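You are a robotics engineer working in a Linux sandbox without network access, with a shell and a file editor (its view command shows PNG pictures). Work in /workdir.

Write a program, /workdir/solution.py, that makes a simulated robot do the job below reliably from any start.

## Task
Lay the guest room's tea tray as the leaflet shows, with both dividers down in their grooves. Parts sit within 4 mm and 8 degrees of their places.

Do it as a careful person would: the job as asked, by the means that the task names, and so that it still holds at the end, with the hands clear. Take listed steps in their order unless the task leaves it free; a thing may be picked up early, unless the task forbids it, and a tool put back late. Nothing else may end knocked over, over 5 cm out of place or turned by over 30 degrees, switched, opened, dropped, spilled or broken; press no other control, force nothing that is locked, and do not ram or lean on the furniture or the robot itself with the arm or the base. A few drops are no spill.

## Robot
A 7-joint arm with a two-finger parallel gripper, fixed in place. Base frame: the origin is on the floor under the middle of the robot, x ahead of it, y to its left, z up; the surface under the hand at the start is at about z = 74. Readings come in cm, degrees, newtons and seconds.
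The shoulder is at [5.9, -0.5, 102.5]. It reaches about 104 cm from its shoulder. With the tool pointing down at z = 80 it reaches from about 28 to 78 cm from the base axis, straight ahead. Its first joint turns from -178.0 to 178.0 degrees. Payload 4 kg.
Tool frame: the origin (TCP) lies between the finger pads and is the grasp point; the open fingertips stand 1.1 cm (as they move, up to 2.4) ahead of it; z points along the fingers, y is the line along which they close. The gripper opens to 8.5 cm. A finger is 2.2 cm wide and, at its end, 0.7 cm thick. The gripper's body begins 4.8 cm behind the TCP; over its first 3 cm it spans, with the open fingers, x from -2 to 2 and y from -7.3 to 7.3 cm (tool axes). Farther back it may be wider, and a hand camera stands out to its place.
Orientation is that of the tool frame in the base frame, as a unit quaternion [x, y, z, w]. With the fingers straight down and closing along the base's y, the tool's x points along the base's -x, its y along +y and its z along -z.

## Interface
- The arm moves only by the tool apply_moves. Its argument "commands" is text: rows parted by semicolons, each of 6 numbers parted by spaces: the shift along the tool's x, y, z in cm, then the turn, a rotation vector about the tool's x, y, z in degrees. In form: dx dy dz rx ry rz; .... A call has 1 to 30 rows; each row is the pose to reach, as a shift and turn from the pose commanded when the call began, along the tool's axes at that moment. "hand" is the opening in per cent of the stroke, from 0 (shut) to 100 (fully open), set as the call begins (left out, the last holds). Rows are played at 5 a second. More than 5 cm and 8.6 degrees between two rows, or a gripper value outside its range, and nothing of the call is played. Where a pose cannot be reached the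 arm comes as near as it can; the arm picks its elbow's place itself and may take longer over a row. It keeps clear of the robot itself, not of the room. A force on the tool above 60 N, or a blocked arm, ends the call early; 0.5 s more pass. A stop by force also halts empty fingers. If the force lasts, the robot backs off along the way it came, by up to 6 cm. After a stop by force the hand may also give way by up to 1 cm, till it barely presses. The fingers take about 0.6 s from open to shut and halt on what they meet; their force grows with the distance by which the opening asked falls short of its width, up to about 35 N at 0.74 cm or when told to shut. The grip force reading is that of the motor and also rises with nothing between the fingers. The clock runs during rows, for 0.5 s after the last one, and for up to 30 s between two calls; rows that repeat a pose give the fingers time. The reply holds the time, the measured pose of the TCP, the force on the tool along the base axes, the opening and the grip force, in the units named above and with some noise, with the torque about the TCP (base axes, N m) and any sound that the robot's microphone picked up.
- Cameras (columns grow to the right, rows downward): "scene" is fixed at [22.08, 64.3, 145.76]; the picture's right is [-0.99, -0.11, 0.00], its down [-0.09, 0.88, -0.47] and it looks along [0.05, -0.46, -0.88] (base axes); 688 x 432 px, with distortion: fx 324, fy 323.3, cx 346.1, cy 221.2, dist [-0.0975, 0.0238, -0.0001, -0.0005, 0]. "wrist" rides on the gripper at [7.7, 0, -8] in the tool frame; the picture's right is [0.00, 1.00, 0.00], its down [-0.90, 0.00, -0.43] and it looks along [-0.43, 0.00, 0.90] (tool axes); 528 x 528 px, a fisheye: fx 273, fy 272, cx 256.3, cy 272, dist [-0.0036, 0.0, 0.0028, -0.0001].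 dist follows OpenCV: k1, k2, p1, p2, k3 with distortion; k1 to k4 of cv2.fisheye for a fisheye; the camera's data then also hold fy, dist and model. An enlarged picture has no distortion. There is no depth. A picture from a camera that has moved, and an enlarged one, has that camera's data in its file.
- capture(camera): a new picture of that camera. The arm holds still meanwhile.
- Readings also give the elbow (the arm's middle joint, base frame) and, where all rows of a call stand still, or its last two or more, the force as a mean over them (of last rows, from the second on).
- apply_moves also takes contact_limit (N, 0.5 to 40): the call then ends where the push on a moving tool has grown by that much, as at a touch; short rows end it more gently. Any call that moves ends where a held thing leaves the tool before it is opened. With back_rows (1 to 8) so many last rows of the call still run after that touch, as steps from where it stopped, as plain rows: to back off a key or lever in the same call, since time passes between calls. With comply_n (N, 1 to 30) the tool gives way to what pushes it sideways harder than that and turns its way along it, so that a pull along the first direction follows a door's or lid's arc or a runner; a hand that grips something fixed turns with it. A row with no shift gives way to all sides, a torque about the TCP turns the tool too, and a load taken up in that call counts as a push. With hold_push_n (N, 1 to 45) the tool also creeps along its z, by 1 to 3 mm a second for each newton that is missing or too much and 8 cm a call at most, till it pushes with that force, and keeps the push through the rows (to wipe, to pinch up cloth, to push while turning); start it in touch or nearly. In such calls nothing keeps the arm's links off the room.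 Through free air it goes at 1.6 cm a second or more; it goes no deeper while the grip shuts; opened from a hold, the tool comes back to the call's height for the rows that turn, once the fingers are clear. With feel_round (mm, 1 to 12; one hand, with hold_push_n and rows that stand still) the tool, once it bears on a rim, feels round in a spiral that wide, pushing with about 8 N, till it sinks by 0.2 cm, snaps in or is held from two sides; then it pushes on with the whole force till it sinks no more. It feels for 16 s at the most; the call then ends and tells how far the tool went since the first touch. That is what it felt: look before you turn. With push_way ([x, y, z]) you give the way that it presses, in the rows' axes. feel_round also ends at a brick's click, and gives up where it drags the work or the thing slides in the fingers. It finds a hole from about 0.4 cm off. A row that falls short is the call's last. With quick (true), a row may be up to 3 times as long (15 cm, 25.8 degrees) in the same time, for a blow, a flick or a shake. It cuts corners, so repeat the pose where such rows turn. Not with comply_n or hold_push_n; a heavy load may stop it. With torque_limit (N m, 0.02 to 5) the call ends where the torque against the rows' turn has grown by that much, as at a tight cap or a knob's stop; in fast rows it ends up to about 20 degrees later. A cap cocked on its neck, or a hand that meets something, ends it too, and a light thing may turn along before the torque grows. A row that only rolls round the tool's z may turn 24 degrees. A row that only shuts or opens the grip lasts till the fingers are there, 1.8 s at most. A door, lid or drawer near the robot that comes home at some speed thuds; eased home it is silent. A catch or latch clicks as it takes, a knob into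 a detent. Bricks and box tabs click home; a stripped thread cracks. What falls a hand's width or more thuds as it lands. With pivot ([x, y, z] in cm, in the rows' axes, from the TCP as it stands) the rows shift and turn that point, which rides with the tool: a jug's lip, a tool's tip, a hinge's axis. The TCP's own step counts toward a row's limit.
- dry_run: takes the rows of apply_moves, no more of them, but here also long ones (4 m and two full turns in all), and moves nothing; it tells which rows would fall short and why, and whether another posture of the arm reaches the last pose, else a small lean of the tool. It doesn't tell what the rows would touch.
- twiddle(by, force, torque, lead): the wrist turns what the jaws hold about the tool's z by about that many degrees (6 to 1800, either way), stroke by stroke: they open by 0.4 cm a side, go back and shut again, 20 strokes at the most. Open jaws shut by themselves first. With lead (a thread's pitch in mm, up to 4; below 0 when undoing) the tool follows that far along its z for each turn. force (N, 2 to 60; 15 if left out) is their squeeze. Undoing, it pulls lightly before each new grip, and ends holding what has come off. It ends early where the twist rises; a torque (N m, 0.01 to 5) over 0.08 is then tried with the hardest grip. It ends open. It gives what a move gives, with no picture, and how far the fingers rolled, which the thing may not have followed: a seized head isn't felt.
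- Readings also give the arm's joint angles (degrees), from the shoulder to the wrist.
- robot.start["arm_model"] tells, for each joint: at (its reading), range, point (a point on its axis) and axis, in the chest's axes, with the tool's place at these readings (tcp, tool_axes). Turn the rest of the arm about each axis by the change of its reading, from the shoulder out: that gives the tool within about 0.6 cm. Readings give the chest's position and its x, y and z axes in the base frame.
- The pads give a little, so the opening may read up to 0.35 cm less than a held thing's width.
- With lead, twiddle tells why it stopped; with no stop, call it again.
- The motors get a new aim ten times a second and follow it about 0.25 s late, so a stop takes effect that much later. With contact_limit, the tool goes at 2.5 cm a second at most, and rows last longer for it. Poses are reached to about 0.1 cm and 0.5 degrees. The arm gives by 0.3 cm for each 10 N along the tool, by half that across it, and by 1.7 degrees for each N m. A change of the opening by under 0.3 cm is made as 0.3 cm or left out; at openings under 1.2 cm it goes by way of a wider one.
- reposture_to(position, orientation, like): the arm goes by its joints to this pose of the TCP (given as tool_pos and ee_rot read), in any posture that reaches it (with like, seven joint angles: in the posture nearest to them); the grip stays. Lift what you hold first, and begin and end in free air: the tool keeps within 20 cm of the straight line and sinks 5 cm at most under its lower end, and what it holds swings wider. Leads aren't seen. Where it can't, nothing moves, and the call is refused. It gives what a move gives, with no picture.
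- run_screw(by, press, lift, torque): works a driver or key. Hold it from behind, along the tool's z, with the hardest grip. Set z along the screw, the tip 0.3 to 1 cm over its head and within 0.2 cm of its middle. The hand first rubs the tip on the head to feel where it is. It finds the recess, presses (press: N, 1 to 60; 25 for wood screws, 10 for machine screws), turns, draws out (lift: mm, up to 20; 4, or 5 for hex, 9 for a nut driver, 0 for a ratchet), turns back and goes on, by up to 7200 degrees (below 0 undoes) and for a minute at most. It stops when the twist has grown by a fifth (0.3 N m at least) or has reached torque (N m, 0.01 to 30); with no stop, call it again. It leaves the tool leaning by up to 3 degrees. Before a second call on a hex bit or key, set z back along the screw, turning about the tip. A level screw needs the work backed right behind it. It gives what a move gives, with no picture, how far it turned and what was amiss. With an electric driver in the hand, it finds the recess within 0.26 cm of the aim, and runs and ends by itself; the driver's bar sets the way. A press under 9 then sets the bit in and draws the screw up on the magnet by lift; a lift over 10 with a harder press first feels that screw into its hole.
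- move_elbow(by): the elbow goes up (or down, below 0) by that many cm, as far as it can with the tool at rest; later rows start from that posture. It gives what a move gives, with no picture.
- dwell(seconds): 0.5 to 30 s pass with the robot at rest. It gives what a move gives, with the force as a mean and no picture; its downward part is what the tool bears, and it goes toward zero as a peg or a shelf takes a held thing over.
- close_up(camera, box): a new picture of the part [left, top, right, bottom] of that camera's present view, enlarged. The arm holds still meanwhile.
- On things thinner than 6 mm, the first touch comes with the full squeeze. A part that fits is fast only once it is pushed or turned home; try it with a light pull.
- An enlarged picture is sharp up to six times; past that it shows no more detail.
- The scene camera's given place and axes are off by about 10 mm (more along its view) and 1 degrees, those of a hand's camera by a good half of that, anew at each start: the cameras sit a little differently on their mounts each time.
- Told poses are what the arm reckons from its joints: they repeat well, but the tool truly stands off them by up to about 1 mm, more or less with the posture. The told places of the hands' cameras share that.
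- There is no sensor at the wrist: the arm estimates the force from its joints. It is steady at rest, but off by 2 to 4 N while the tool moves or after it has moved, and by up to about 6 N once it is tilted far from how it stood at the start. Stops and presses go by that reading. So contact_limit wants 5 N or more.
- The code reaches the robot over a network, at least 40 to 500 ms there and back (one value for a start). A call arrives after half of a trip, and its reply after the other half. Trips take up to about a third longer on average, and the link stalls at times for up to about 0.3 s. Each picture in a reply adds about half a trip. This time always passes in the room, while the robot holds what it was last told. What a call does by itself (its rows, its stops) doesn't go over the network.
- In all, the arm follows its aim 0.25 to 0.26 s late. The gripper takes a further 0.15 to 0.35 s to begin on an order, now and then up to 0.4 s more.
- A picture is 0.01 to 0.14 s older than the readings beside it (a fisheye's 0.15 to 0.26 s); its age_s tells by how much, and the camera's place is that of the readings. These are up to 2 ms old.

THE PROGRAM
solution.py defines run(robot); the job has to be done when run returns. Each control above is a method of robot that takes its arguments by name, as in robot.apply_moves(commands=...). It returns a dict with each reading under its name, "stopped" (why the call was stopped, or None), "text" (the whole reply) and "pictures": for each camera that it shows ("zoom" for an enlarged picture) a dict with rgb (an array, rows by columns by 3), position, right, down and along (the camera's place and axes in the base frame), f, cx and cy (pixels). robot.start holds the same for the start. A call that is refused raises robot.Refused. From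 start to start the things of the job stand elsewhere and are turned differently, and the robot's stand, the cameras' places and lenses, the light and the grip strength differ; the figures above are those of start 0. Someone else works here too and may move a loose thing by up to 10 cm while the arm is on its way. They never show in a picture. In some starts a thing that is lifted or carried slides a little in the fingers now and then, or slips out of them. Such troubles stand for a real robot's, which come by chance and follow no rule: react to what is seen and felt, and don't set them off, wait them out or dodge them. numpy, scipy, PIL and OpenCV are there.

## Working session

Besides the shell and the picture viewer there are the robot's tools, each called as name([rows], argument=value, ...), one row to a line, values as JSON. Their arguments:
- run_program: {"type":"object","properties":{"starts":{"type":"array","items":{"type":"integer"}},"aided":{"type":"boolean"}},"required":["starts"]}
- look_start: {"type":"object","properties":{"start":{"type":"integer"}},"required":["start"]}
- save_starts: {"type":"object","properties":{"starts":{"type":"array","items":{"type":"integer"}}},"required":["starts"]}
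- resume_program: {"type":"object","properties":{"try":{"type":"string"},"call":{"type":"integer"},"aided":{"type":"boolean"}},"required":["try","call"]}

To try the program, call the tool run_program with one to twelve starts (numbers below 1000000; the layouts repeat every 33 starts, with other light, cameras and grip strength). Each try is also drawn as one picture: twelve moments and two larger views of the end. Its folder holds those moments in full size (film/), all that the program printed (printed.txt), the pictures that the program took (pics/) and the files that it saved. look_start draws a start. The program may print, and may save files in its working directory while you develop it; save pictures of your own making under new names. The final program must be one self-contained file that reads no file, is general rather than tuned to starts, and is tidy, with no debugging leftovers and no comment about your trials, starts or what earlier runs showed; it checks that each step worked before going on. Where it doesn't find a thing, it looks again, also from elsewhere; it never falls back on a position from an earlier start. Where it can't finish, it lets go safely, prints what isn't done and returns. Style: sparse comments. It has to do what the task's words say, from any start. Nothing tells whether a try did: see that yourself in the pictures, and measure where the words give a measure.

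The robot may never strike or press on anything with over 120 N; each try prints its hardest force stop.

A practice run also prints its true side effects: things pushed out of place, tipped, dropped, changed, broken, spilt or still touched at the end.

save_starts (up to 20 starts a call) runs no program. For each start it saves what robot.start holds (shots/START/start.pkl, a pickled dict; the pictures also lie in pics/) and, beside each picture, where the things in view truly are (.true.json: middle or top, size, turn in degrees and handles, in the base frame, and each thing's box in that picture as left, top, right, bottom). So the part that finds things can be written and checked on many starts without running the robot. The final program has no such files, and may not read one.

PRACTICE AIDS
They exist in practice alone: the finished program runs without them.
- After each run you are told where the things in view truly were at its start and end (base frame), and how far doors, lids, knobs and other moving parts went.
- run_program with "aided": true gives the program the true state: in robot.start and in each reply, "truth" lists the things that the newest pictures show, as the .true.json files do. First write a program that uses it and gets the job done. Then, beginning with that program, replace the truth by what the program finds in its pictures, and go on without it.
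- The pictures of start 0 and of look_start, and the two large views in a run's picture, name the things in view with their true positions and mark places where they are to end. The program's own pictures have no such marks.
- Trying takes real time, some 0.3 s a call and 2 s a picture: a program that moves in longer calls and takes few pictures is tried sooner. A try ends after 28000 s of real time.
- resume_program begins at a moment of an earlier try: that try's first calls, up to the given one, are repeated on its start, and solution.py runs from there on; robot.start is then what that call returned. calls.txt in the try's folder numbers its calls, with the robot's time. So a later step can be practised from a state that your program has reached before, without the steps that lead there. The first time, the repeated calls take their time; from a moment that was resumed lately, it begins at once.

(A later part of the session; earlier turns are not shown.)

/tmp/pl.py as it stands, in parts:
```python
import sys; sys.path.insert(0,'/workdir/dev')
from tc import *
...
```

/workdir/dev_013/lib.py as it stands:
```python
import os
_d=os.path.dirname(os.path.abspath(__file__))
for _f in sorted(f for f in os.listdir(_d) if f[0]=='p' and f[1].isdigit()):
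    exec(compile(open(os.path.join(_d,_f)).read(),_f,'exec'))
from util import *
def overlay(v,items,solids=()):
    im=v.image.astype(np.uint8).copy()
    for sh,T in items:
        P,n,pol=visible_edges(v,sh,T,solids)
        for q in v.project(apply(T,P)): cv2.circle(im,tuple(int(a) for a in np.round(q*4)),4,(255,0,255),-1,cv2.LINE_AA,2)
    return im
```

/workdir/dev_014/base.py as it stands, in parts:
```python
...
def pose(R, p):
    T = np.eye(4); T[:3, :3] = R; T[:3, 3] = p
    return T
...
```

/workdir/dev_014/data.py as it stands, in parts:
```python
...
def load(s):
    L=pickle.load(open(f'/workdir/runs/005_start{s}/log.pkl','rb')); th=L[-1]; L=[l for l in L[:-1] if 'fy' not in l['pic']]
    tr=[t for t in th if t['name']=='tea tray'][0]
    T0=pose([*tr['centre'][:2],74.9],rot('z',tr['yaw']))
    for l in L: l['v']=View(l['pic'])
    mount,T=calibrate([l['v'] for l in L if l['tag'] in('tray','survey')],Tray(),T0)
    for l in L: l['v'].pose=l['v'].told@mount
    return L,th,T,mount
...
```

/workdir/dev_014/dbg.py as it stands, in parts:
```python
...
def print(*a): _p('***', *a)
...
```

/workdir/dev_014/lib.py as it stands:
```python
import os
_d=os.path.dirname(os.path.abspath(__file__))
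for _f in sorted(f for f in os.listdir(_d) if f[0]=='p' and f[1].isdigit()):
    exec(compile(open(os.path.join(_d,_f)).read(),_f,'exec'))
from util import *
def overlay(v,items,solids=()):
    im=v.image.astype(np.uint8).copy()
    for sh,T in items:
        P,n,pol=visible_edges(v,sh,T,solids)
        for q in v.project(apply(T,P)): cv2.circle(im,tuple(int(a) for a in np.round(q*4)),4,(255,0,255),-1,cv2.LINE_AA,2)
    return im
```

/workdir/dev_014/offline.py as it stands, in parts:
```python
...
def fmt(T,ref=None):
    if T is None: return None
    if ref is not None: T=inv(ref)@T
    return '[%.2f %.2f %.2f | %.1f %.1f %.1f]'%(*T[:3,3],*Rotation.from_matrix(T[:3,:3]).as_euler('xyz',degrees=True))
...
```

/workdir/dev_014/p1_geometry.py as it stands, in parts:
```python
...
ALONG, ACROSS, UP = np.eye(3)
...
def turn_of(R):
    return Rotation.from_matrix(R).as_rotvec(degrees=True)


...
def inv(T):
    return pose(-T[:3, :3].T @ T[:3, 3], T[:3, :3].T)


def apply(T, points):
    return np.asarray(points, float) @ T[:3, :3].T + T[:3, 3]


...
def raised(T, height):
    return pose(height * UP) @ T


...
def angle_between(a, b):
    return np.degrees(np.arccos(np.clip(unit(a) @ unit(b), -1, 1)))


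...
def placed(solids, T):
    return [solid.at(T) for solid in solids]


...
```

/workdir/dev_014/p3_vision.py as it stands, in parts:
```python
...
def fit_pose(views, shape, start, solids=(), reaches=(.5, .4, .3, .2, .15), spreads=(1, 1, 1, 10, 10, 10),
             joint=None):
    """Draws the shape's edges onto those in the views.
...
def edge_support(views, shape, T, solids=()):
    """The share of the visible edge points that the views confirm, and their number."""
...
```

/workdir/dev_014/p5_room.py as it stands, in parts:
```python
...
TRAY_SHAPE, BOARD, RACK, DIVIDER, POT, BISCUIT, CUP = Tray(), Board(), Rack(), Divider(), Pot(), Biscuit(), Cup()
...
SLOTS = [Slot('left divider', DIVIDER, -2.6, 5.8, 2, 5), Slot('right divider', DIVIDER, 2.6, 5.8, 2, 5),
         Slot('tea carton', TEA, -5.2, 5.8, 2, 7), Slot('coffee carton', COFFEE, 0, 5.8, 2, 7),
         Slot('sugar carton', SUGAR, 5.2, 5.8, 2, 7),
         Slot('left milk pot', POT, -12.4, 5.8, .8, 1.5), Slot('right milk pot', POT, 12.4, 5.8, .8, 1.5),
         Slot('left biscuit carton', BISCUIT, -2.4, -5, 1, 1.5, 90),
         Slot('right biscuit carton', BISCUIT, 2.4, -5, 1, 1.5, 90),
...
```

```bash
cd /workdir/dev; cat /tmp/pl.py | head -40; cat > /tmp/ih2.py <<'E'
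import sys; sys.path.insert(0,'/workdir/dev')
from offline import *
D=sum((pickle.load(open(f'/tmp/ih_{i}.pkl','rb')) for i in range(6)),[])
for run,k,v,tool,H,width,cost,l,tray in D:
    v.image=v.image.astype(np.float32)
    start=tool@H; row=[]
    for spreads in ((.6,.2,.6,3,8,4),(.6,.05,.6,.05,.05,.05)):
        best=(0,None)
        for slide in (0,.7,1.4):
            s=raised(start,-slide)
            T=fit_pose([v],DIVIDER,s,[],(.6,.5,.4,.3,.2,.15,.1),spreads,pose(s[:3,3],tool[:3,:3]))
            sup=edge_support([v],DIVIDER,T,[])[0]-.04*bool(slide)
            if sup>best[0]: best=(sup,T)
        row.append('%.2f %s'%(best[0],fmt(best[1],start)))
    print(run[:3]+run[9:],k,int(cost),'%.2f'%edge_support([v],DIVIDER,start,[])[0],*row)
E
python3 /tmp/ih2.py | awk '$3>0' | cut -c1-130 | awk 'NR%2==0'
```

```text
import sys; sys.path.insert(0,'/workdir/dev')
from tc import *
import lib
# plans for the recorded drops: how many stages, what leans
def solve(j,part,slot,depth=0):
    p=j.planner; t=time.time(); plan=p.into(part,part.pose,slot); direct=plan.grasp is not None
    if not direct: plan=p.stopover(part,slot)
    if plan.grasp is None: return 'NONE'
    A,B=part.pose@plan.grasp.pose,plan.goal@plan.grasp.pose
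    s='%s c%.0f/%.0f lean %.0f %.0f (%.0fs)'%('in' if direct else 'stop',plan.cost,plan.grasp.cost,angle_between(A[:3,2],-UP),angle_between(B[:3,2],-UP),time.time()-t)
    if direct or depth>2: return s
    part.pose=plan.goal; return s+' -> '+solve(j,part,slot,depth+1)
if __name__=='__main__':
  for f in sorted(sum([glob.glob(f'/workdir/dev/cases/*{a}*') for a in sys.argv[1:] or ['']],[])):
    d,j,vs,sh=load(f); r=j.room; T=d.get('new')
    if T is None:
        T=d['new']=j.eyes.search(sh,vs,d['left'][:3,3],17); pickle.dump(d,open(f,'wb'))
    part=next(p for p in r.parts if p.shape is sh and p.pose is None); part.pose=T
    slot=next(s for s in r.missing() if s.shape is sh)
    print(f.split('/')[-1][:-4],sh.name,solve(j,part,slot),flush=True)
01012 46 30 0.88 0.87 [0.00 -0.03 0.08 | -1.5 -0.2 -0.0] 0.87 [-0.00 -0.07 0.10 | -0.0 -0.0 0.0]
01210 27 30 0.70 0.88 [-0.03 -0.04 0.07 | -0.7 0.1 -0.4] 0.88 [-0.05 -0.06 0.07 | 0.0 0.0 -0.0]
0130 46 15 0.05 0.87 [-0.16 -0.00 -0.12 | 0.1 -0.9 -0.3] 0.87 [-0.20 -0.00 -0.10 | 0.0 -0.0 -0.0]
0131 65 30 0.64 0.87 [-0.03 -0.14 -0.04 | 0.3 -0.1 -0.5] 0.87 [-0.05 -0.16 -0.02 | 0.0 -0.0 -0.0]
01314 65 30 0.82 0.85 [0.01 0.12 -0.35 | -1.1 0.0 -0.3] 0.85 [0.00 0.10 -0.36 | -0.0 0.0 -0.0]
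01435 52 30 0.79 0.91 [0.10 0.03 -0.08 | -0.2 -1.1 -0.2] 0.88 [0.13 0.02 -0.16 | 0.0 -0.0 0.0]
01435 56 30 0.80 0.89 [0.08 0.04 -0.07 | -0.3 -1.1 -0.3] 0.88 [0.12 0.02 -0.16 | -0.0 -0.0 0.0]
01437 52 15 0.77 0.81 [-0.05 -0.04 0.13 | -0.2 0.6 -0.6] 0.82 [0.04 -0.01 0.03 | 0.0 0.0 -0.0]
01437 115 90 0.65 0.74 [0.17 0.07 0.05 | -0.1 4.6 0.7] 0.69 [0.32 0.01 0.04 | -0.0 0.0 0.0]
01437 121 90 0.60 0.83 [-0.50 -0.09 -0.05 | -0.5 11.7 1.5] 0.72 [0.03 0.00 -0.06 | -0.0 0.0 0.0]
01437 129 90 0.67 0.84 [-0.38 -0.06 0.04 | -0.4 11.6 1.7] 0.73 [-0.05 0.02 -0.03 | 0.0 0.0 0.0]
01438 55 90 0.72 0.89 [-0.11 -0.08 -0.04 | -0.1 -2.1 0.8] 0.89 [-0.05 -0.06 -0.04 | -0.0 -0.0 0.0]
01438 61 90 0.62 0.89 [-0.14 -0.03 -0.07 | 0.4 0.3 -2.4] 0.85 [-0.08 -0.04 -0.06 | -0.0 -0.0 -0.0]
01438 65 90 0.63 0.87 [-0.15 -0.03 -0.08 | 0.2 -0.1 -2.6] 0.86 [-0.06 -0.03 -0.07 | -0.0 -0.0 -0.0]
01438 71 90 0.73 0.90 [-0.14 -0.02 -0.05 | 0.3 -1.5 -1.9] 0.88 [-0.11 -0.02 -0.06 | 0.0 0.0 -0.0]
01438 80 90 0.83 0.90 [-0.02 -0.03 0.04 | 0.3 0.7 0.7] 0.90 [-0.05 -0.02 0.04 | 0.0 0.0 -0.0]
01438 105 90 0.38 0.85 [-0.12 -0.04 -0.17 | -0.1 -3.3 0.7] 0.82 [-0.01 -0.02 -0.18 | -0.0 -0.0 -0.0]
01438 113 90 0.34 0.75 [-0.53 0.04 -0.19 | -0.1 2.1 -0.3] 0.75 [-0.58 0.04 -0.19 | 0.0 0.0 0.0]
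01438 122 90 0.69 0.90 [0.01 -0.08 -0.05 | 0.2 0.1 0.9] 0.88 [0.01 -0.06 -0.06 | 0.0 0.0 -0.0]
01438 160 90 0.61 0.89 [-0.09 -0.03 -0.10 | -0.5 -2.6 0.2] 0.89 [-0.02 -0.03 -0.10 | -0.0 -0.0 0.0]
01438 166 90 0.56 0.86 [-0.12 -0.04 -0.09 | 0.2 1.6 -3.1] 0.78 [-0.00 -0.04 -0.08 | -0.0 -0.0 -0.0]
01438 170 90 0.77 0.83 [-0.08 -0.05 -0.03 | -0.1 -2.4 0.7] 0.81 [-0.01 -0.04 -0.03 | -0.0 -0.0 0.0]
01438 178 90 0.54 0.90 [-0.10 -0.01 -0.10 | -0.1 -1.0 -0.7] 0.90 [-0.08 -0.02 -0.10 | -0.0 -0.0 -0.0]
01438 219 90 0.64 0.90 [-0.11 -0.05 -0.08 | -0.0 -2.8 -0.5] 0.89 [-0.00 -0.03 -0.08 | 0.0 -0.0 -0.0]
01438 223 90 0.79 0.90 [-0.12 -0.02 -0.04 | 0.2 -1.9 -0.3] 0.90 [-0.06 -0.01 -0.04 | 0.0 -0.0 -0.0]
01438 229 90 0.70 0.87 [-0.15 -0.02 -0.06 | 0.6 0.5 -3.7] 0.82 [-0.03 -0.02 -0.05 | 0.0 -0.0 -0.0]
01438 233 90 0.73 0.84 [-0.12 -0.04 -0.06 | 0.1 -2.5 0.7] 0.85 [-0.04 -0.02 -0.06 | 0.0 -0.0 0.0]
01438 239 90 0.81 0.90 [-0.11 -0.06 -0.04 | 0.1 -2.7 0.7] 0.90 [-0.01 -0.03 -0.04 | 0.0 -0.0 0.0]
01438 245 90 0.74 0.86 [-0.14 -0.02 -0.05 | 0.5 0.8 -3.5] 0.81 [-0.04 -0.03 -0.04 | 0.0 -0.0 -0.0]
01438 249 90 0.78 0.90 [-0.13 -0.06 -0.02 | 0.1 -1.4 0.6] 0.90 [-0.09 -0.05 -0.02 | -0.0 -0.0 0.0]
01438 277 90 0.42 0.89 [-0.12 -0.03 -0.16 | 0.4 -3.0 0.5] 0.88 [-0.04 -0.01 -0.15 | 0.0 -0.0 -0.0]
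01438 283 90 0.34 0.88 [-0.11 -0.00 -0.19 | 0.6 -2.3 -0.2] 0.88 [-0.06 0.00 -0.19 | 0.0 -0.0 -0.0]
01438 291 90 0.43 0.88 [-0.09 0.00 -0.14 | 0.5 -1.6 0.2] 0.88 [-0.07 0.01 -0.13 | 0.0 -0.0 -0.0]
01438 319 90 0.62 0.90 [-0.12 -0.06 -0.07 | -0.4 -2.3 0.6] 0.88 [-0.03 -0.04 -0.07 | -0.0 -0.0 0.0]
01438 327 90 0.59 0.90 [-0.14 -0.06 -0.07 | -0.4 -2.6 0.2] 0.89 [-0.06 -0.05 -0.07 | -0.0 -0.0 -0.0]
01438 336 90 0.74 0.88 [-0.04 -0.10 0.01 | -0.2 -0.8 0.6] 0.87 [-0.00 -0.09 0.01 | -0.0 0.0 0.0]
01438 361 90 0.46 0.90 [-0.14 -0.06 -0.12 | -0.0 -1.9 0.3] 0.89 [-0.07 -0.05 -0.12 | -0.0 -0.0 0.0]
01438 369 90 0.42 0.89 [-0.13 -0.06 -0.12 | -0.0 -1.8 0.1] 0.89 [-0.07 -0.05 -0.12 | -0.0 -0.0 -0.0]
01438 378 90 0.85 0.91 [-0.06 -0.05 -0.01 | 0.2 -0.9 0.7] 0.91 [-0.04 -0.04 -0.01 | -0.0 -0.0 0.0]
01439 50 90 0.67 0.90 [-0.10 -0.04 -0.08 | 0.4 -3.1 -0.3] 0.89 [-0.05 -0.02 -0.09 | 0.0 -0.0 0.0]
01439 54 90 0.51 0.87 [-0.08 -0.04 -0.12 | 0.3 -2.4 0.0] 0.87 [-0.04 -0.03 -0.13 | 0.0 -0.0 -0.0]
01439 62 90 0.43 0.90 [-0.08 -0.06 -0.14 | 0.4 -2.9 0.1] 0.88 [-0.06 -0.04 -0.15 | 0.0 -0.0 0.0]
01439 71 90 0.69 0.88 [-0.03 -0.03 -0.07 | 0.0 -0.3 -0.1] 0.89 [-0.04 -0.02 -0.07 | -0.0 0.0 0.0]
01439 113 90 0.66 0.82 [-0.60 -0.12 -0.11 | -0.2 2.5 -1.0] 0.67 [-0.70 -0.00 -0.10 | -0.0 0.0 -0.0]
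01439 119 90 0.57 0.81 [-0.26 -0.06 -0.09 | -0.5 1.4 -0.2] 0.82 [-0.30 -0.05 -0.09 | -0.0 0.0 0.0]
01439 123 90 0.49 0.81 [-0.36 -0.11 -0.13 | -0.5 0.2 0.6] 0.76 [-0.34 0.02 -0.13 | -0.0 0.0 0.0]
01439 129 90 0.69 0.87 [-0.17 0.06 -0.05 | -0.6 -4.4 0.2] 0.84 [0.04 0.01 -0.07 | -0.0 -0.0 0.0]
01439 133 90 0.58 0.79 [-0.62 -0.11 -0.11 | -0.3 2.6 0.3] 0.68 [-0.72 0.00 -0.10 | -0.0 0.0 0.0]
01439 142 90 0.71 0.91 [0.14 0.02 -0.02 | -0.4 -3.6 -0.8] 0.88 [0.25 -0.00 -0.01 | 0.0 -0.0 -0.0]
01439 205 30 0.51 0.88 [0.07 -0.00 -0.18 | 0.2 4.7 0.4] 0.87 [-0.07 -0.01 -0.18 | 0.0 0.0 0.0]
01439 211 30 0.48 0.86 [0.04 -0.05 -0.11 | 0.1 -0.0 0.3] 0.86 [0.03 -0.05 -0.11 | 0.0 -0.0 0.0]
01439 215 30 0.62 0.87 [0.05 -0.02 -0.08 | 0.1 -0.4 -0.1] 0.86 [0.07 -0.02 -0.08 | 0.0 -0.0 0.0]
01439 221 30 0.57 0.88 [0.07 -0.03 -0.10 | 0.2 -0.1 -0.1] 0.88 [0.07 -0.02 -0.10 | 0.0 -0.0 0.0]
01439 227 30 0.56 0.89 [0.06 -0.02 -0.16 | 0.2 3.1 0.3] 0.86 [-0.03 -0.02 -0.15 | 0.0 0.0 0.0]
01439 231 30 0.68 0.89 [0.07 -0.03 -0.14 | 0.3 3.2 0.3] 0.88 [-0.01 -0.02 -0.14 | 0.0 0.0 0.0]
01439 275 90 0.70 0.90 [0.01 0.01 0.07 | -0.4 -3.4 -0.5] 0.87 [-0.16 -0.01 0.03 | -0.0 -0.0 -0.0]
01439 279 90 0.72 0.90 [-0.03 -0.03 0.13 | -0.2 1.5 -0.5] 0.89 [0.05 -0.03 0.15 | -0.0 0.0 -0.0]
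01439 285 90 0.56 0.77 [-0.57 -0.10 0.15 | -0.2 -3.5 -0.5] 0.67 [-0.78 -0.01 0.10 | -0.0 -0.0 -0.0]
01439 291 90 0.62 0.90 [0.01 -0.03 0.09 | 0.1 -3.8 -0.4] 0.87 [0.02 -0.03 0.17 | -0.0 0.0 -0.0]
01439 295 90 0.62 0.90 [-0.07 -0.00 0.14 | -0.3 1.6 -0.5] 0.88 [0.01 -0.00 0.17 | -0.0 0.0 -0.0]
01439 301 90 0.63 0.75 [-0.50 0.07 0.14 | -0.3 -4.2 -0.5] 0.65 [-0.80 0.00 0.06 | -0.0 -0.0 -0.0]
01439 305 90 0.64 0.89 [0.01 0.01 0.09 | -0.2 -3.0 -0.7] 0.90 [0.03 -0.00 0.17 | -0.0 0.0 -0.0]
01439 332 90 0.68 0.91 [-0.02 -0.01 0.15 | -0.2 1.1 -0.4] 0.91 [0.03 -0.01 0.16 | -0.0 0.0 -0.0]
01441 90 15 0.54 0.73 [-0.50 -0.04 -0.18 | -1.5 3.5 -1.7] 0.71 [-0.65 -0.06 -0.16 | -0.0 0.0 -0.0]
01441 96 15 0.43 0.88 [-0.11 -0.00 -0.13 | -0.6 0.2 1.1] 0.88 [-0.07 0.00 -0.12 | -0.0 0.0 0.0]
01441 104 15 0.42 0.89 [-0.12 -0.03 -0.12 | -0.5 1.8 0.9] 0.88 [-0.14 -0.03 -0.12 | -0.0 0.0 0.0]
01441 151 30 0.38 0.93 [-0.07 -0.01 -0.20 | -0.1 -0.1 -0.1] 0.93 [-0.06 -0.01 -0.23 | -0.0 -0.0 0.0]
01442 111 90 0.50 0.86 [-0.10 0.01 -0.11 | 0.1 -0.3 0.1] 0.84 [-0.08 0.01 -0.12 | 0.0 -0.0 0.0]
01445 123 90 0.47 0.90 [-0.03 0.00 -0.13 | 0.4 2.1 0.5] 0.88 [-0.15 0.02 -0.10 | 0.0 0.0 -0.0]
01446 88 90 0.82 0.90 [-0.00 0.02 -0.02 | 0.1 -2.4 0.4] 0.87 [0.15 -0.00 0.02 | 0.0 -0.0 0.0]
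```

```bash
cd /workdir/dev; cat > /tmp/ih3.py <<'E'
import sys; sys.path.insert(0,'/workdir/dev')
from offline import *
D=sum((pickle.load(open(f'/tmp/ih_{i}.pkl','rb')) for i in range(6)),[])
seen=set()
for run,k,v,tool,H,width,cost,l,tray in D:
    v.image=v.image.astype(np.float32)
    held=tool@H; lean=angle_between(tool[:3,2],-UP)
    if abs(held[2,0])>.3 or abs(apply(inv(tray),held[:3,3])[0])>4 or (run,round(lean/5),k//40) in seen: continue
    seen.add((run,round(lean/5),k//40))
    hid=placed(DIVIDER.solids,held)+placed(DIVIDER.solids,tray@SLOTS[0].pose)*int(apply(inv(tray),held[:3,3])[0]>0)
    row=[]
    for sp,j in (((.3,.3,.01,.01,.01,.4),None),((.1,.1,.1,.01,.01,.01),None),((.1,.1,.1,.3,.3,.3),pose(tool[:3,3],tray[:3,:3]))):
        T=fit_pose([v],TRAY_SHAPE,tray,hid,(.4,.3,.2,.15),sp,j)
        row.append('%.2f %s'%(edge_support([v],TRAY_SHAPE,T,hid)[0],fmt(T@inv(tray)@held,pose(held[:3,3],held[:3,:3])) if 0 else '[%.2f %.2f %.2f|%.1f %.1f %.1f]'%(*(tray[:3,:3].T@((T@inv(tray)@held-held)[:3,3])),*turn_of(tray[:3,:3].T@T[:3,:3]))))
    print(run[:3]+run[9:],k,'lean %.0f'%lean,'view %.0f'%angle_between(v.pose[:3,2],-UP),'%.2f'%edge_support([v],TRAY_SHAPE,tray,hid)[0],*row)
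E
python3 /tmp/ih3.py | cut -c1-170 | awk '$4>3 || NR%4==0'
```

```text
01012 27 lean 15 view 12 0.88 0.93 [0.05 -0.02 0.01|-0.0 -0.0 0.0] 0.94 [0.03 -0.02 0.06|-0.0 -0.0 -0.0] 0.95 [0.01 0.01 0.04|-0.2 -0.1 -0.0]
01012 46 lean 7 view 19 0.77 0.82 [-0.03 -0.04 0.01|0.0 -0.0 -0.0] 0.83 [-0.02 -0.03 0.06|-0.0 -0.0 -0.0] 0.83 [-0.03 -0.02 0.05|-0.1 -0.0 -0.0]
01013 27 lean 7 view 33 0.59 0.65 [-0.08 0.04 0.00|-0.0 0.0 0.0] 0.69 [-0.04 0.04 0.07|-0.0 0.0 0.0] 0.70 [-0.02 0.08 0.02|-0.3 0.0 -0.1]
01013 50 lean 0 view 25 0.68 0.75 [-0.08 0.03 -0.00|-0.0 -0.0 -0.1] 0.74 [-0.08 0.03 -0.00|-0.0 -0.0 -0.0] 0.77 [-0.11 0.04 0.03|-0.1 -0.2 -0.1]
0104 46 lean 0 view 25 0.82 0.87 [0.03 -0.03 0.00|-0.0 -0.0 -0.1] 0.87 [0.01 -0.03 0.01|-0.0 -0.0 -0.0] 0.88 [0.01 -0.00 -0.02|-0.2 -0.0 -0.0]
0106 48 lean 0 view 25 0.82 0.84 [0.04 0.02 0.00|-0.0 -0.0 -0.1] 0.86 [0.01 0.02 0.06|-0.0 -0.0 -0.0] 0.86 [-0.00 0.03 0.04|-0.1 -0.1 0.0]
0108 46 lean 0 view 26 0.68 0.69 [-0.02 0.01 0.00|-0.0 0.0 -0.1] 0.71 [-0.02 0.02 0.02|-0.0 -0.0 -0.0] 0.70 [-0.01 0.03 0.02|-0.1 -0.0 -0.1]
0121 46 lean 0 view 26 0.86 0.85 [0.04 -0.00 0.00|-0.0 -0.0 -0.1] 0.86 [0.01 0.00 0.03|-0.0 -0.0 -0.0] 0.88 [0.00 0.03 0.01|-0.3 -0.1 -0.1]
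01211 46 lean 0 view 26 0.76 0.86 [0.08 -0.05 0.00|-0.0 -0.0 -0.1] 0.86 [0.05 -0.04 0.02|-0.0 -0.0 -0.0] 0.87 [0.05 -0.02 -0.03|-0.2 -0.0 -0.0]
01215 27 lean 0 view 25 0.72 0.76 [-0.06 -0.01 0.00|-0.0 0.0 0.1] 0.78 [-0.02 -0.01 0.06|-0.0 0.0 0.0] 0.80 [-0.00 0.02 0.02|-0.3 0.1 0.0]
0123 48 lean 3 view 23 0.74 0.83 [-0.05 -0.04 -0.00|-0.0 0.0 -0.1] 0.82 [-0.05 -0.05 -0.04|-0.0 -0.0 -0.0] 0.84 [-0.02 -0.04 -0.07|-0.1 -0.0 -0.1]
0130 46 lean 45 view 19 0.64 0.83 [0.09 -0.09 -0.01|-0.0 -0.0 -0.2] 0.84 [0.04 -0.08 -0.09|-0.0 0.0 -0.0] 0.85 [0.04 -0.08 -0.08|-0.1 -0.1 -0.1]
0131 65 lean 23 view 48 0.53 0.64 [-0.04 0.14 -0.00|0.0 0.0 0.2] 0.64 [-0.01 0.06 -0.06|-0.0 -0.0 -0.0] 0.70 [-0.03 0.07 -0.03|0.6 0.1 0.1]
01314 46 lean 15 view 40 0.66 0.67 [0.02 -0.00 0.00|0.0 -0.0 -0.0] 0.68 [0.02 0.01 0.01|-0.0 -0.0 -0.0] 0.68 [0.01 0.00 0.01|-0.0 -0.0 -0.0]
01314 65 lean 0 view 25 0.76 0.78 [-0.02 -0.01 -0.00|-0.0 -0.0 -0.0] 0.77 [-0.02 -0.02 -0.03|-0.0 -0.0 -0.0] 0.77 [-0.04 -0.01 -0.02|-0.1 -0.1 0.0]
0137 65 lean 60 view 33 0.69 0.75 [-0.04 -0.03 -0.01|-0.0 -0.0 -0.0] 0.74 [-0.05 -0.03 -0.04|-0.0 0.0 -0.0] 0.74 [-0.05 -0.02 -0.06|-0.1 0.0 -0.0]
01435 114 lean 30 view 56 0.62 0.64 [0.00 -0.03 0.00|-0.0 0.0 -0.1] 0.63 [0.01 -0.02 0.01|-0.0 0.0 -0.0] 0.66 [0.00 -0.06 -0.05|0.3 -0.4 0.1]
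01437 52 lean 0 view 25 0.67 0.68 [-0.05 0.01 0.00|-0.0 0.0 0.0] 0.67 [-0.05 0.02 -0.01|-0.0 0.0 -0.0] 0.72 [-0.05 -0.01 -0.08|0.4 0.0 -0.2]
01437 113 lean 60 view 85 0.54 0.55 [0.21 -0.01 0.00|0.0 -0.0 0.5] 0.58 [0.02 -0.12 -0.11|0.0 -0.0 0.0] 0.60 [-0.01 -0.12 -0.11|0.1 -0.1 0.1]
01437 115 lean 72 view 97 0.38 0.49 [0.34 -0.11 -0.00|0.0 -0.0 0.1] 0.53 [0.03 0.00 -0.10|0.0 -0.0 0.0] 0.48 [0.03 0.00 -0.07|0.1 -0.1 0.0]
01437 121 lean 76 view 102 0.38 0.39 [-0.24 -0.12 0.00|-0.0 -0.0 -0.0] 0.39 [-0.01 -0.01 0.07|-0.0 -0.0 -0.0] 0.39 [-0.01 -0.00 0.05|-0.1 0.1 -0.0]
01437 129 lean 72 view 97 0.36 0.55 [0.40 -0.11 -0.00|0.0 -0.0 0.1] 0.55 [0.04 -0.00 -0.10|0.0 -0.0 0.0] 0.50 [0.03 -0.00 -0.08|0.1 -0.1 0.0]
01438 55 lean 45 view 70 0.45 0.50 [0.31 0.05 -0.01|-0.0 -0.0 0.1] 0.51 [0.15 0.05 -0.07|0.0 -0.0 0.0] 0.54 [0.09 0.02 -0.05|0.3 -0.2 0.1]
01438 61 lean 42 view 67 0.53 0.49 [0.24 0.05 -0.00|-0.0 -0.0 0.1] 0.53 [-0.04 0.02 -0.09|-0.0 -0.0 -0.0] 0.56 [0.04 -0.02 -0.09|0.3 -0.1 0.1]
01438 103 lean 45 view 70 0.47 0.52 [0.40 0.06 -0.01|-0.0 -0.0 0.1] 0.54 [-0.00 0.05 -0.07|-0.0 -0.0 -0.0] 0.55 [0.09 0.01 -0.07|0.3 -0.2 0.1]
01438 109 lean 41 view 66 0.52 0.56 [0.36 0.06 -0.00|-0.0 -0.0 0.1] 0.56 [0.01 0.05 -0.07|-0.0 -0.0 -0.0] 0.59 [0.03 0.01 -0.07|0.3 -0.2 0.1]
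01438 160 lean 45 view 70 0.48 0.50 [0.36 0.03 -0.01|-0.0 -0.0 0.1] 0.48 [0.03 0.03 -0.06|-0.0 -0.0 0.0] 0.52 [0.07 -0.01 -0.05|0.3 -0.2 0.1]
01438 166 lean 42 view 67 0.53 0.55 [0.35 0.03 -0.01|-0.0 -0.0 0.0] 0.53 [0.01 0.02 -0.06|-0.0 -0.0 -0.0] 0.57 [0.07 -0.02 -0.05|0.3 -0.2 0.1]
01438 219 lean 45 view 70 0.45 0.48 [0.39 0.06 -0.00|-0.0 -0.0 0.1] 0.47 [0.01 0.04 -0.07|-0.0 -0.0 0.0] 0.53 [0.08 0.01 -0.08|0.3 -0.2 0.1]
01438 221 lean 42 view 67 0.53 0.56 [0.31 0.04 -0.01|-0.0 -0.0 0.1] 0.58 [0.20 0.03 -0.08|0.0 -0.0 -0.0] 0.58 [0.09 -0.01 -0.05|0.3 -0.1 0.1]
01438 241 lean 42 view 67 0.51 0.55 [0.36 0.02 -0.00|-0.0 -0.0 0.1] 0.51 [0.02 0.02 -0.04|-0.0 -0.0 0.0] 0.57 [0.12 -0.00 -0.04|0.2 -0.3 0.1]
01438 245 lean 43 view 68 0.50 0.54 [0.33 0.03 -0.01|-0.0 -0.0 0.1] 0.50 [-0.02 0.03 -0.04|-0.0 -0.0 0.0] 0.55 [0.12 0.01 -0.04|0.2 -0.2 0.1]
01438 283 lean 42 view 67 0.54 0.56 [0.28 0.08 -0.00|-0.0 0.0 0.0] 0.61 [0.16 0.04 -0.14|0.0 -0.0 0.0] 0.62 [0.03 0.02 -0.10|0.2 -0.3 0.1]
01438 291 lean 43 view 68 0.57 0.56 [0.27 0.04 -0.01|-0.0 -0.0 0.2] 0.59 [0.17 0.03 -0.10|0.0 -0.0 0.0] 0.59 [0.04 0.01 -0.06|0.2 -0.3 0.1]
01438 323 lean 43 view 68 0.57 0.59 [0.29 0.05 -0.00|0.0 -0.0 0.2] 0.59 [0.05 0.05 -0.02|-0.0 0.0 -0.0] 0.63 [0.08 0.02 -0.03|0.2 -0.3 0.1]
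01438 327 lean 42 view 67 0.57 0.59 [0.28 0.04 -0.01|0.0 -0.0 0.2] 0.62 [0.17 0.02 -0.10|0.0 -0.0 0.0] 0.63 [0.05 0.00 -0.05|0.2 -0.3 0.1]
01438 361 lean 43 view 68 0.56 0.58 [0.28 0.07 -0.01|0.0 -0.0 0.2] 0.62 [0.16 0.04 -0.12|0.0 -0.0 0.0] 0.64 [0.05 0.04 -0.06|0.2 -0.3 0.1]
01438 365 lean 42 view 67 0.58 0.59 [0.28 0.03 -0.00|0.0 -0.0 0.2] 0.61 [0.17 0.02 -0.09|0.0 -0.0 0.0] 0.63 [0.05 0.01 -0.04|0.1 -0.4 0.2]
01438 401 lean 45 view 70 0.52 0.55 [0.11 0.07 -0.00|-0.0 0.0 -0.2] 0.57 [0.01 0.06 -0.10|-0.0 -0.0 -0.0] 0.62 [0.04 0.02 -0.09|0.3 -0.3 0.1]
01439 50 lean 52 view 78 0.38 0.46 [0.39 0.02 0.00|0.0 -0.0 -0.1] 0.47 [0.03 -0.11 -0.15|0.0 -0.0 -0.0] 0.47 [0.14 -0.03 0.02|0.2 -0.3 0.1]
01439 52 lean 55 view 80 0.41 0.42 [0.01 -0.02 0.00|-0.0 0.0 0.0] 0.42 [0.02 -0.02 0.00|-0.0 0.0 0.0] 0.43 [0.04 -0.01 -0.00|-0.1 0.0 -0.0]
01439 66 lean 58 view 83 0.38 0.39 [-0.02 -0.01 -0.00|-0.0 0.0 -0.0] 0.38 [-0.02 -0.01 -0.01|-0.0 0.0 -0.0] 0.39 [0.02 0.00 -0.01|-0.1 0.1 -0.0]
01439 111 lean 45 view 71 0.46 0.51 [0.41 -0.00 -0.00|-0.0 -0.0 -0.1] 0.50 [0.25 -0.02 -0.05|0.0 -0.0 0.0] 0.51 [0.18 -0.02 -0.03|0.1 -0.4 0.0]
01439 121 lean 46 view 72 0.48 0.54 [0.42 -0.01 -0.00|-0.0 -0.0 -0.1] 0.53 [0.26 -0.02 -0.07|0.0 -0.0 -0.0] 0.55 [0.17 -0.02 -0.04|0.1 -0.4 -0.0]
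01439 129 lean 50 view 75 0.41 0.49 [0.40 -0.02 0.00|0.0 -0.0 -0.1] 0.46 [0.04 0.08 -0.16|-0.0 0.0 -0.0] 0.49 [0.14 -0.06 0.00|0.2 -0.4 0.0]
01439 131 lean 39 view 65 0.50 0.57 [0.32 0.00 0.00|0.0 -0.0 -0.1] 0.55 [0.22 -0.00 -0.02|0.0 -0.0 0.0] 0.55 [0.14 -0.02 -0.00|0.2 -0.3 0.0]
01439 205 lean 53 view 78 0.54 0.56 [-0.08 -0.01 0.00|-0.0 -0.0 -0.0] 0.56 [-0.08 -0.01 0.00|-0.0 -0.0 0.0] 0.60 [-0.08 -0.04 -0.01|0.2 0.2 -0.1]
01439 207 lean 49 view 74 0.55 0.57 [-0.10 -0.02 -0.00|-0.0 0.0 -0.3] 0.55 [-0.07 -0.01 -0.00|-0.0 -0.0 0.0] 0.60 [-0.08 -0.04 -0.02|0.2 0.2 -0.2]
01439 211 lean 47 view 73 0.56 0.56 [-0.10 0.00 -0.00|-0.0 0.0 -0.2] 0.55 [-0.07 0.00 -0.02|-0.0 -0.0 -0.0] 0.60 [-0.07 -0.02 -0.02|0.2 0.2 -0.1]
01439 275 lean 38 view 63 0.53 0.57 [-0.23 -0.02 0.00|0.0 0.0 -0.1] 0.57 [-0.18 -0.03 -0.03|0.0 0.0 -0.0] 0.57 [-0.11 -0.04 0.00|0.2 0.1 -0.2]
01439 279 lean 43 view 69 0.49 0.58 [-0.34 -0.01 -0.00|-0.0 0.0 0.2] 0.56 [-0.12 -0.07 -0.12|0.0 -0.0 -0.0] 0.56 [-0.14 -0.04 -0.08|-0.0 0.1 -0.1]
01439 281 lean 37 view 62 0.58 0.58 [0.10 0.01 0.00|-0.0 -0.0 -0.2] 0.58 [0.02 0.01 0.02|-0.0 -0.0 -0.0] 0.58 [-0.12 -0.02 -0.02|0.2 0.1 -0.1]
01439 285 lean 42 view 67 0.52 0.55 [0.09 -0.02 0.00|0.0 -0.0 -0.2] 0.55 [0.03 -0.02 0.02|-0.0 -0.0 -0.0] 0.56 [-0.00 0.00 0.02|-0.2 -0.2 -0.2]
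01439 332 lean 37 view 63 0.57 0.57 [0.08 -0.01 0.00|-0.0 -0.0 -0.2] 0.57 [0.03 -0.01 0.01|-0.0 -0.0 -0.0] 0.54 [-0.11 -0.04 -0.02|0.3 0.1 -0.1]
01439 715 lean 45 view 20 0.32 0.40 [-0.07 -0.14 0.00|-0.0 -0.0 0.1] 0.40 [-0.06 -0.13 0.02|-0.0 -0.0 0.0] 0.42 [-0.07 -0.08 -0.03|-0.4 0.1 0.1]
01441 90 lean 52 view 78 0.39 0.50 [-0.28 0.03 0.00|0.0 0.0 -0.1] 0.49 [-0.03 -0.08 -0.16|-0.0 0.0 0.0] 0.50 [-0.14 0.01 0.01|0.2 0.3 -0.1]
01441 100 lean 53 view 79 0.38 0.49 [-0.31 -0.02 0.00|0.0 0.0 0.0] 0.45 [-0.07 0.04 -0.11|-0.0 -0.0 -0.0] 0.44 [-0.09 0.01 -0.07|0.1 0.2 -0.0]
01441 151 lean 60 view 35 0.67 0.74 [-0.10 -0.00 -0.00|-0.0 -0.0 0.1] 0.73 [-0.07 0.00 -0.04|-0.0 -0.0 0.0] 0.76 [-0.09 0.03 -0.05|-0.2 -0.1 0.0]
01442 111 lean 30 view 56 0.58 0.63 [0.05 0.04 0.00|-0.0 -0.0 -0.0] 0.63 [0.03 0.04 0.02|-0.0 -0.0 -0.0] 0.64 [-0.02 0.07 0.02|-0.3 -0.2 -0.1]
01445 123 lean 37 view 64 0.58 0.63 [0.06 -0.03 0.00|-0.0 -0.0 -0.1] 0.64 [0.02 -0.02 0.03|-0.0 -0.0 -0.0] 0.65 [0.01 -0.01 0.01|-0.2 -0.0 -0.0]
01446 88 lean 37 view 63 0.63 0.65 [0.04 -0.02 0.00|-0.0 -0.0 -0.1] 0.66 [0.01 -0.01 0.03|-0.0 -0.0 -0.0] 0.67 [-0.00 0.01 0.01|-0.2 -0.0 0.0]
```

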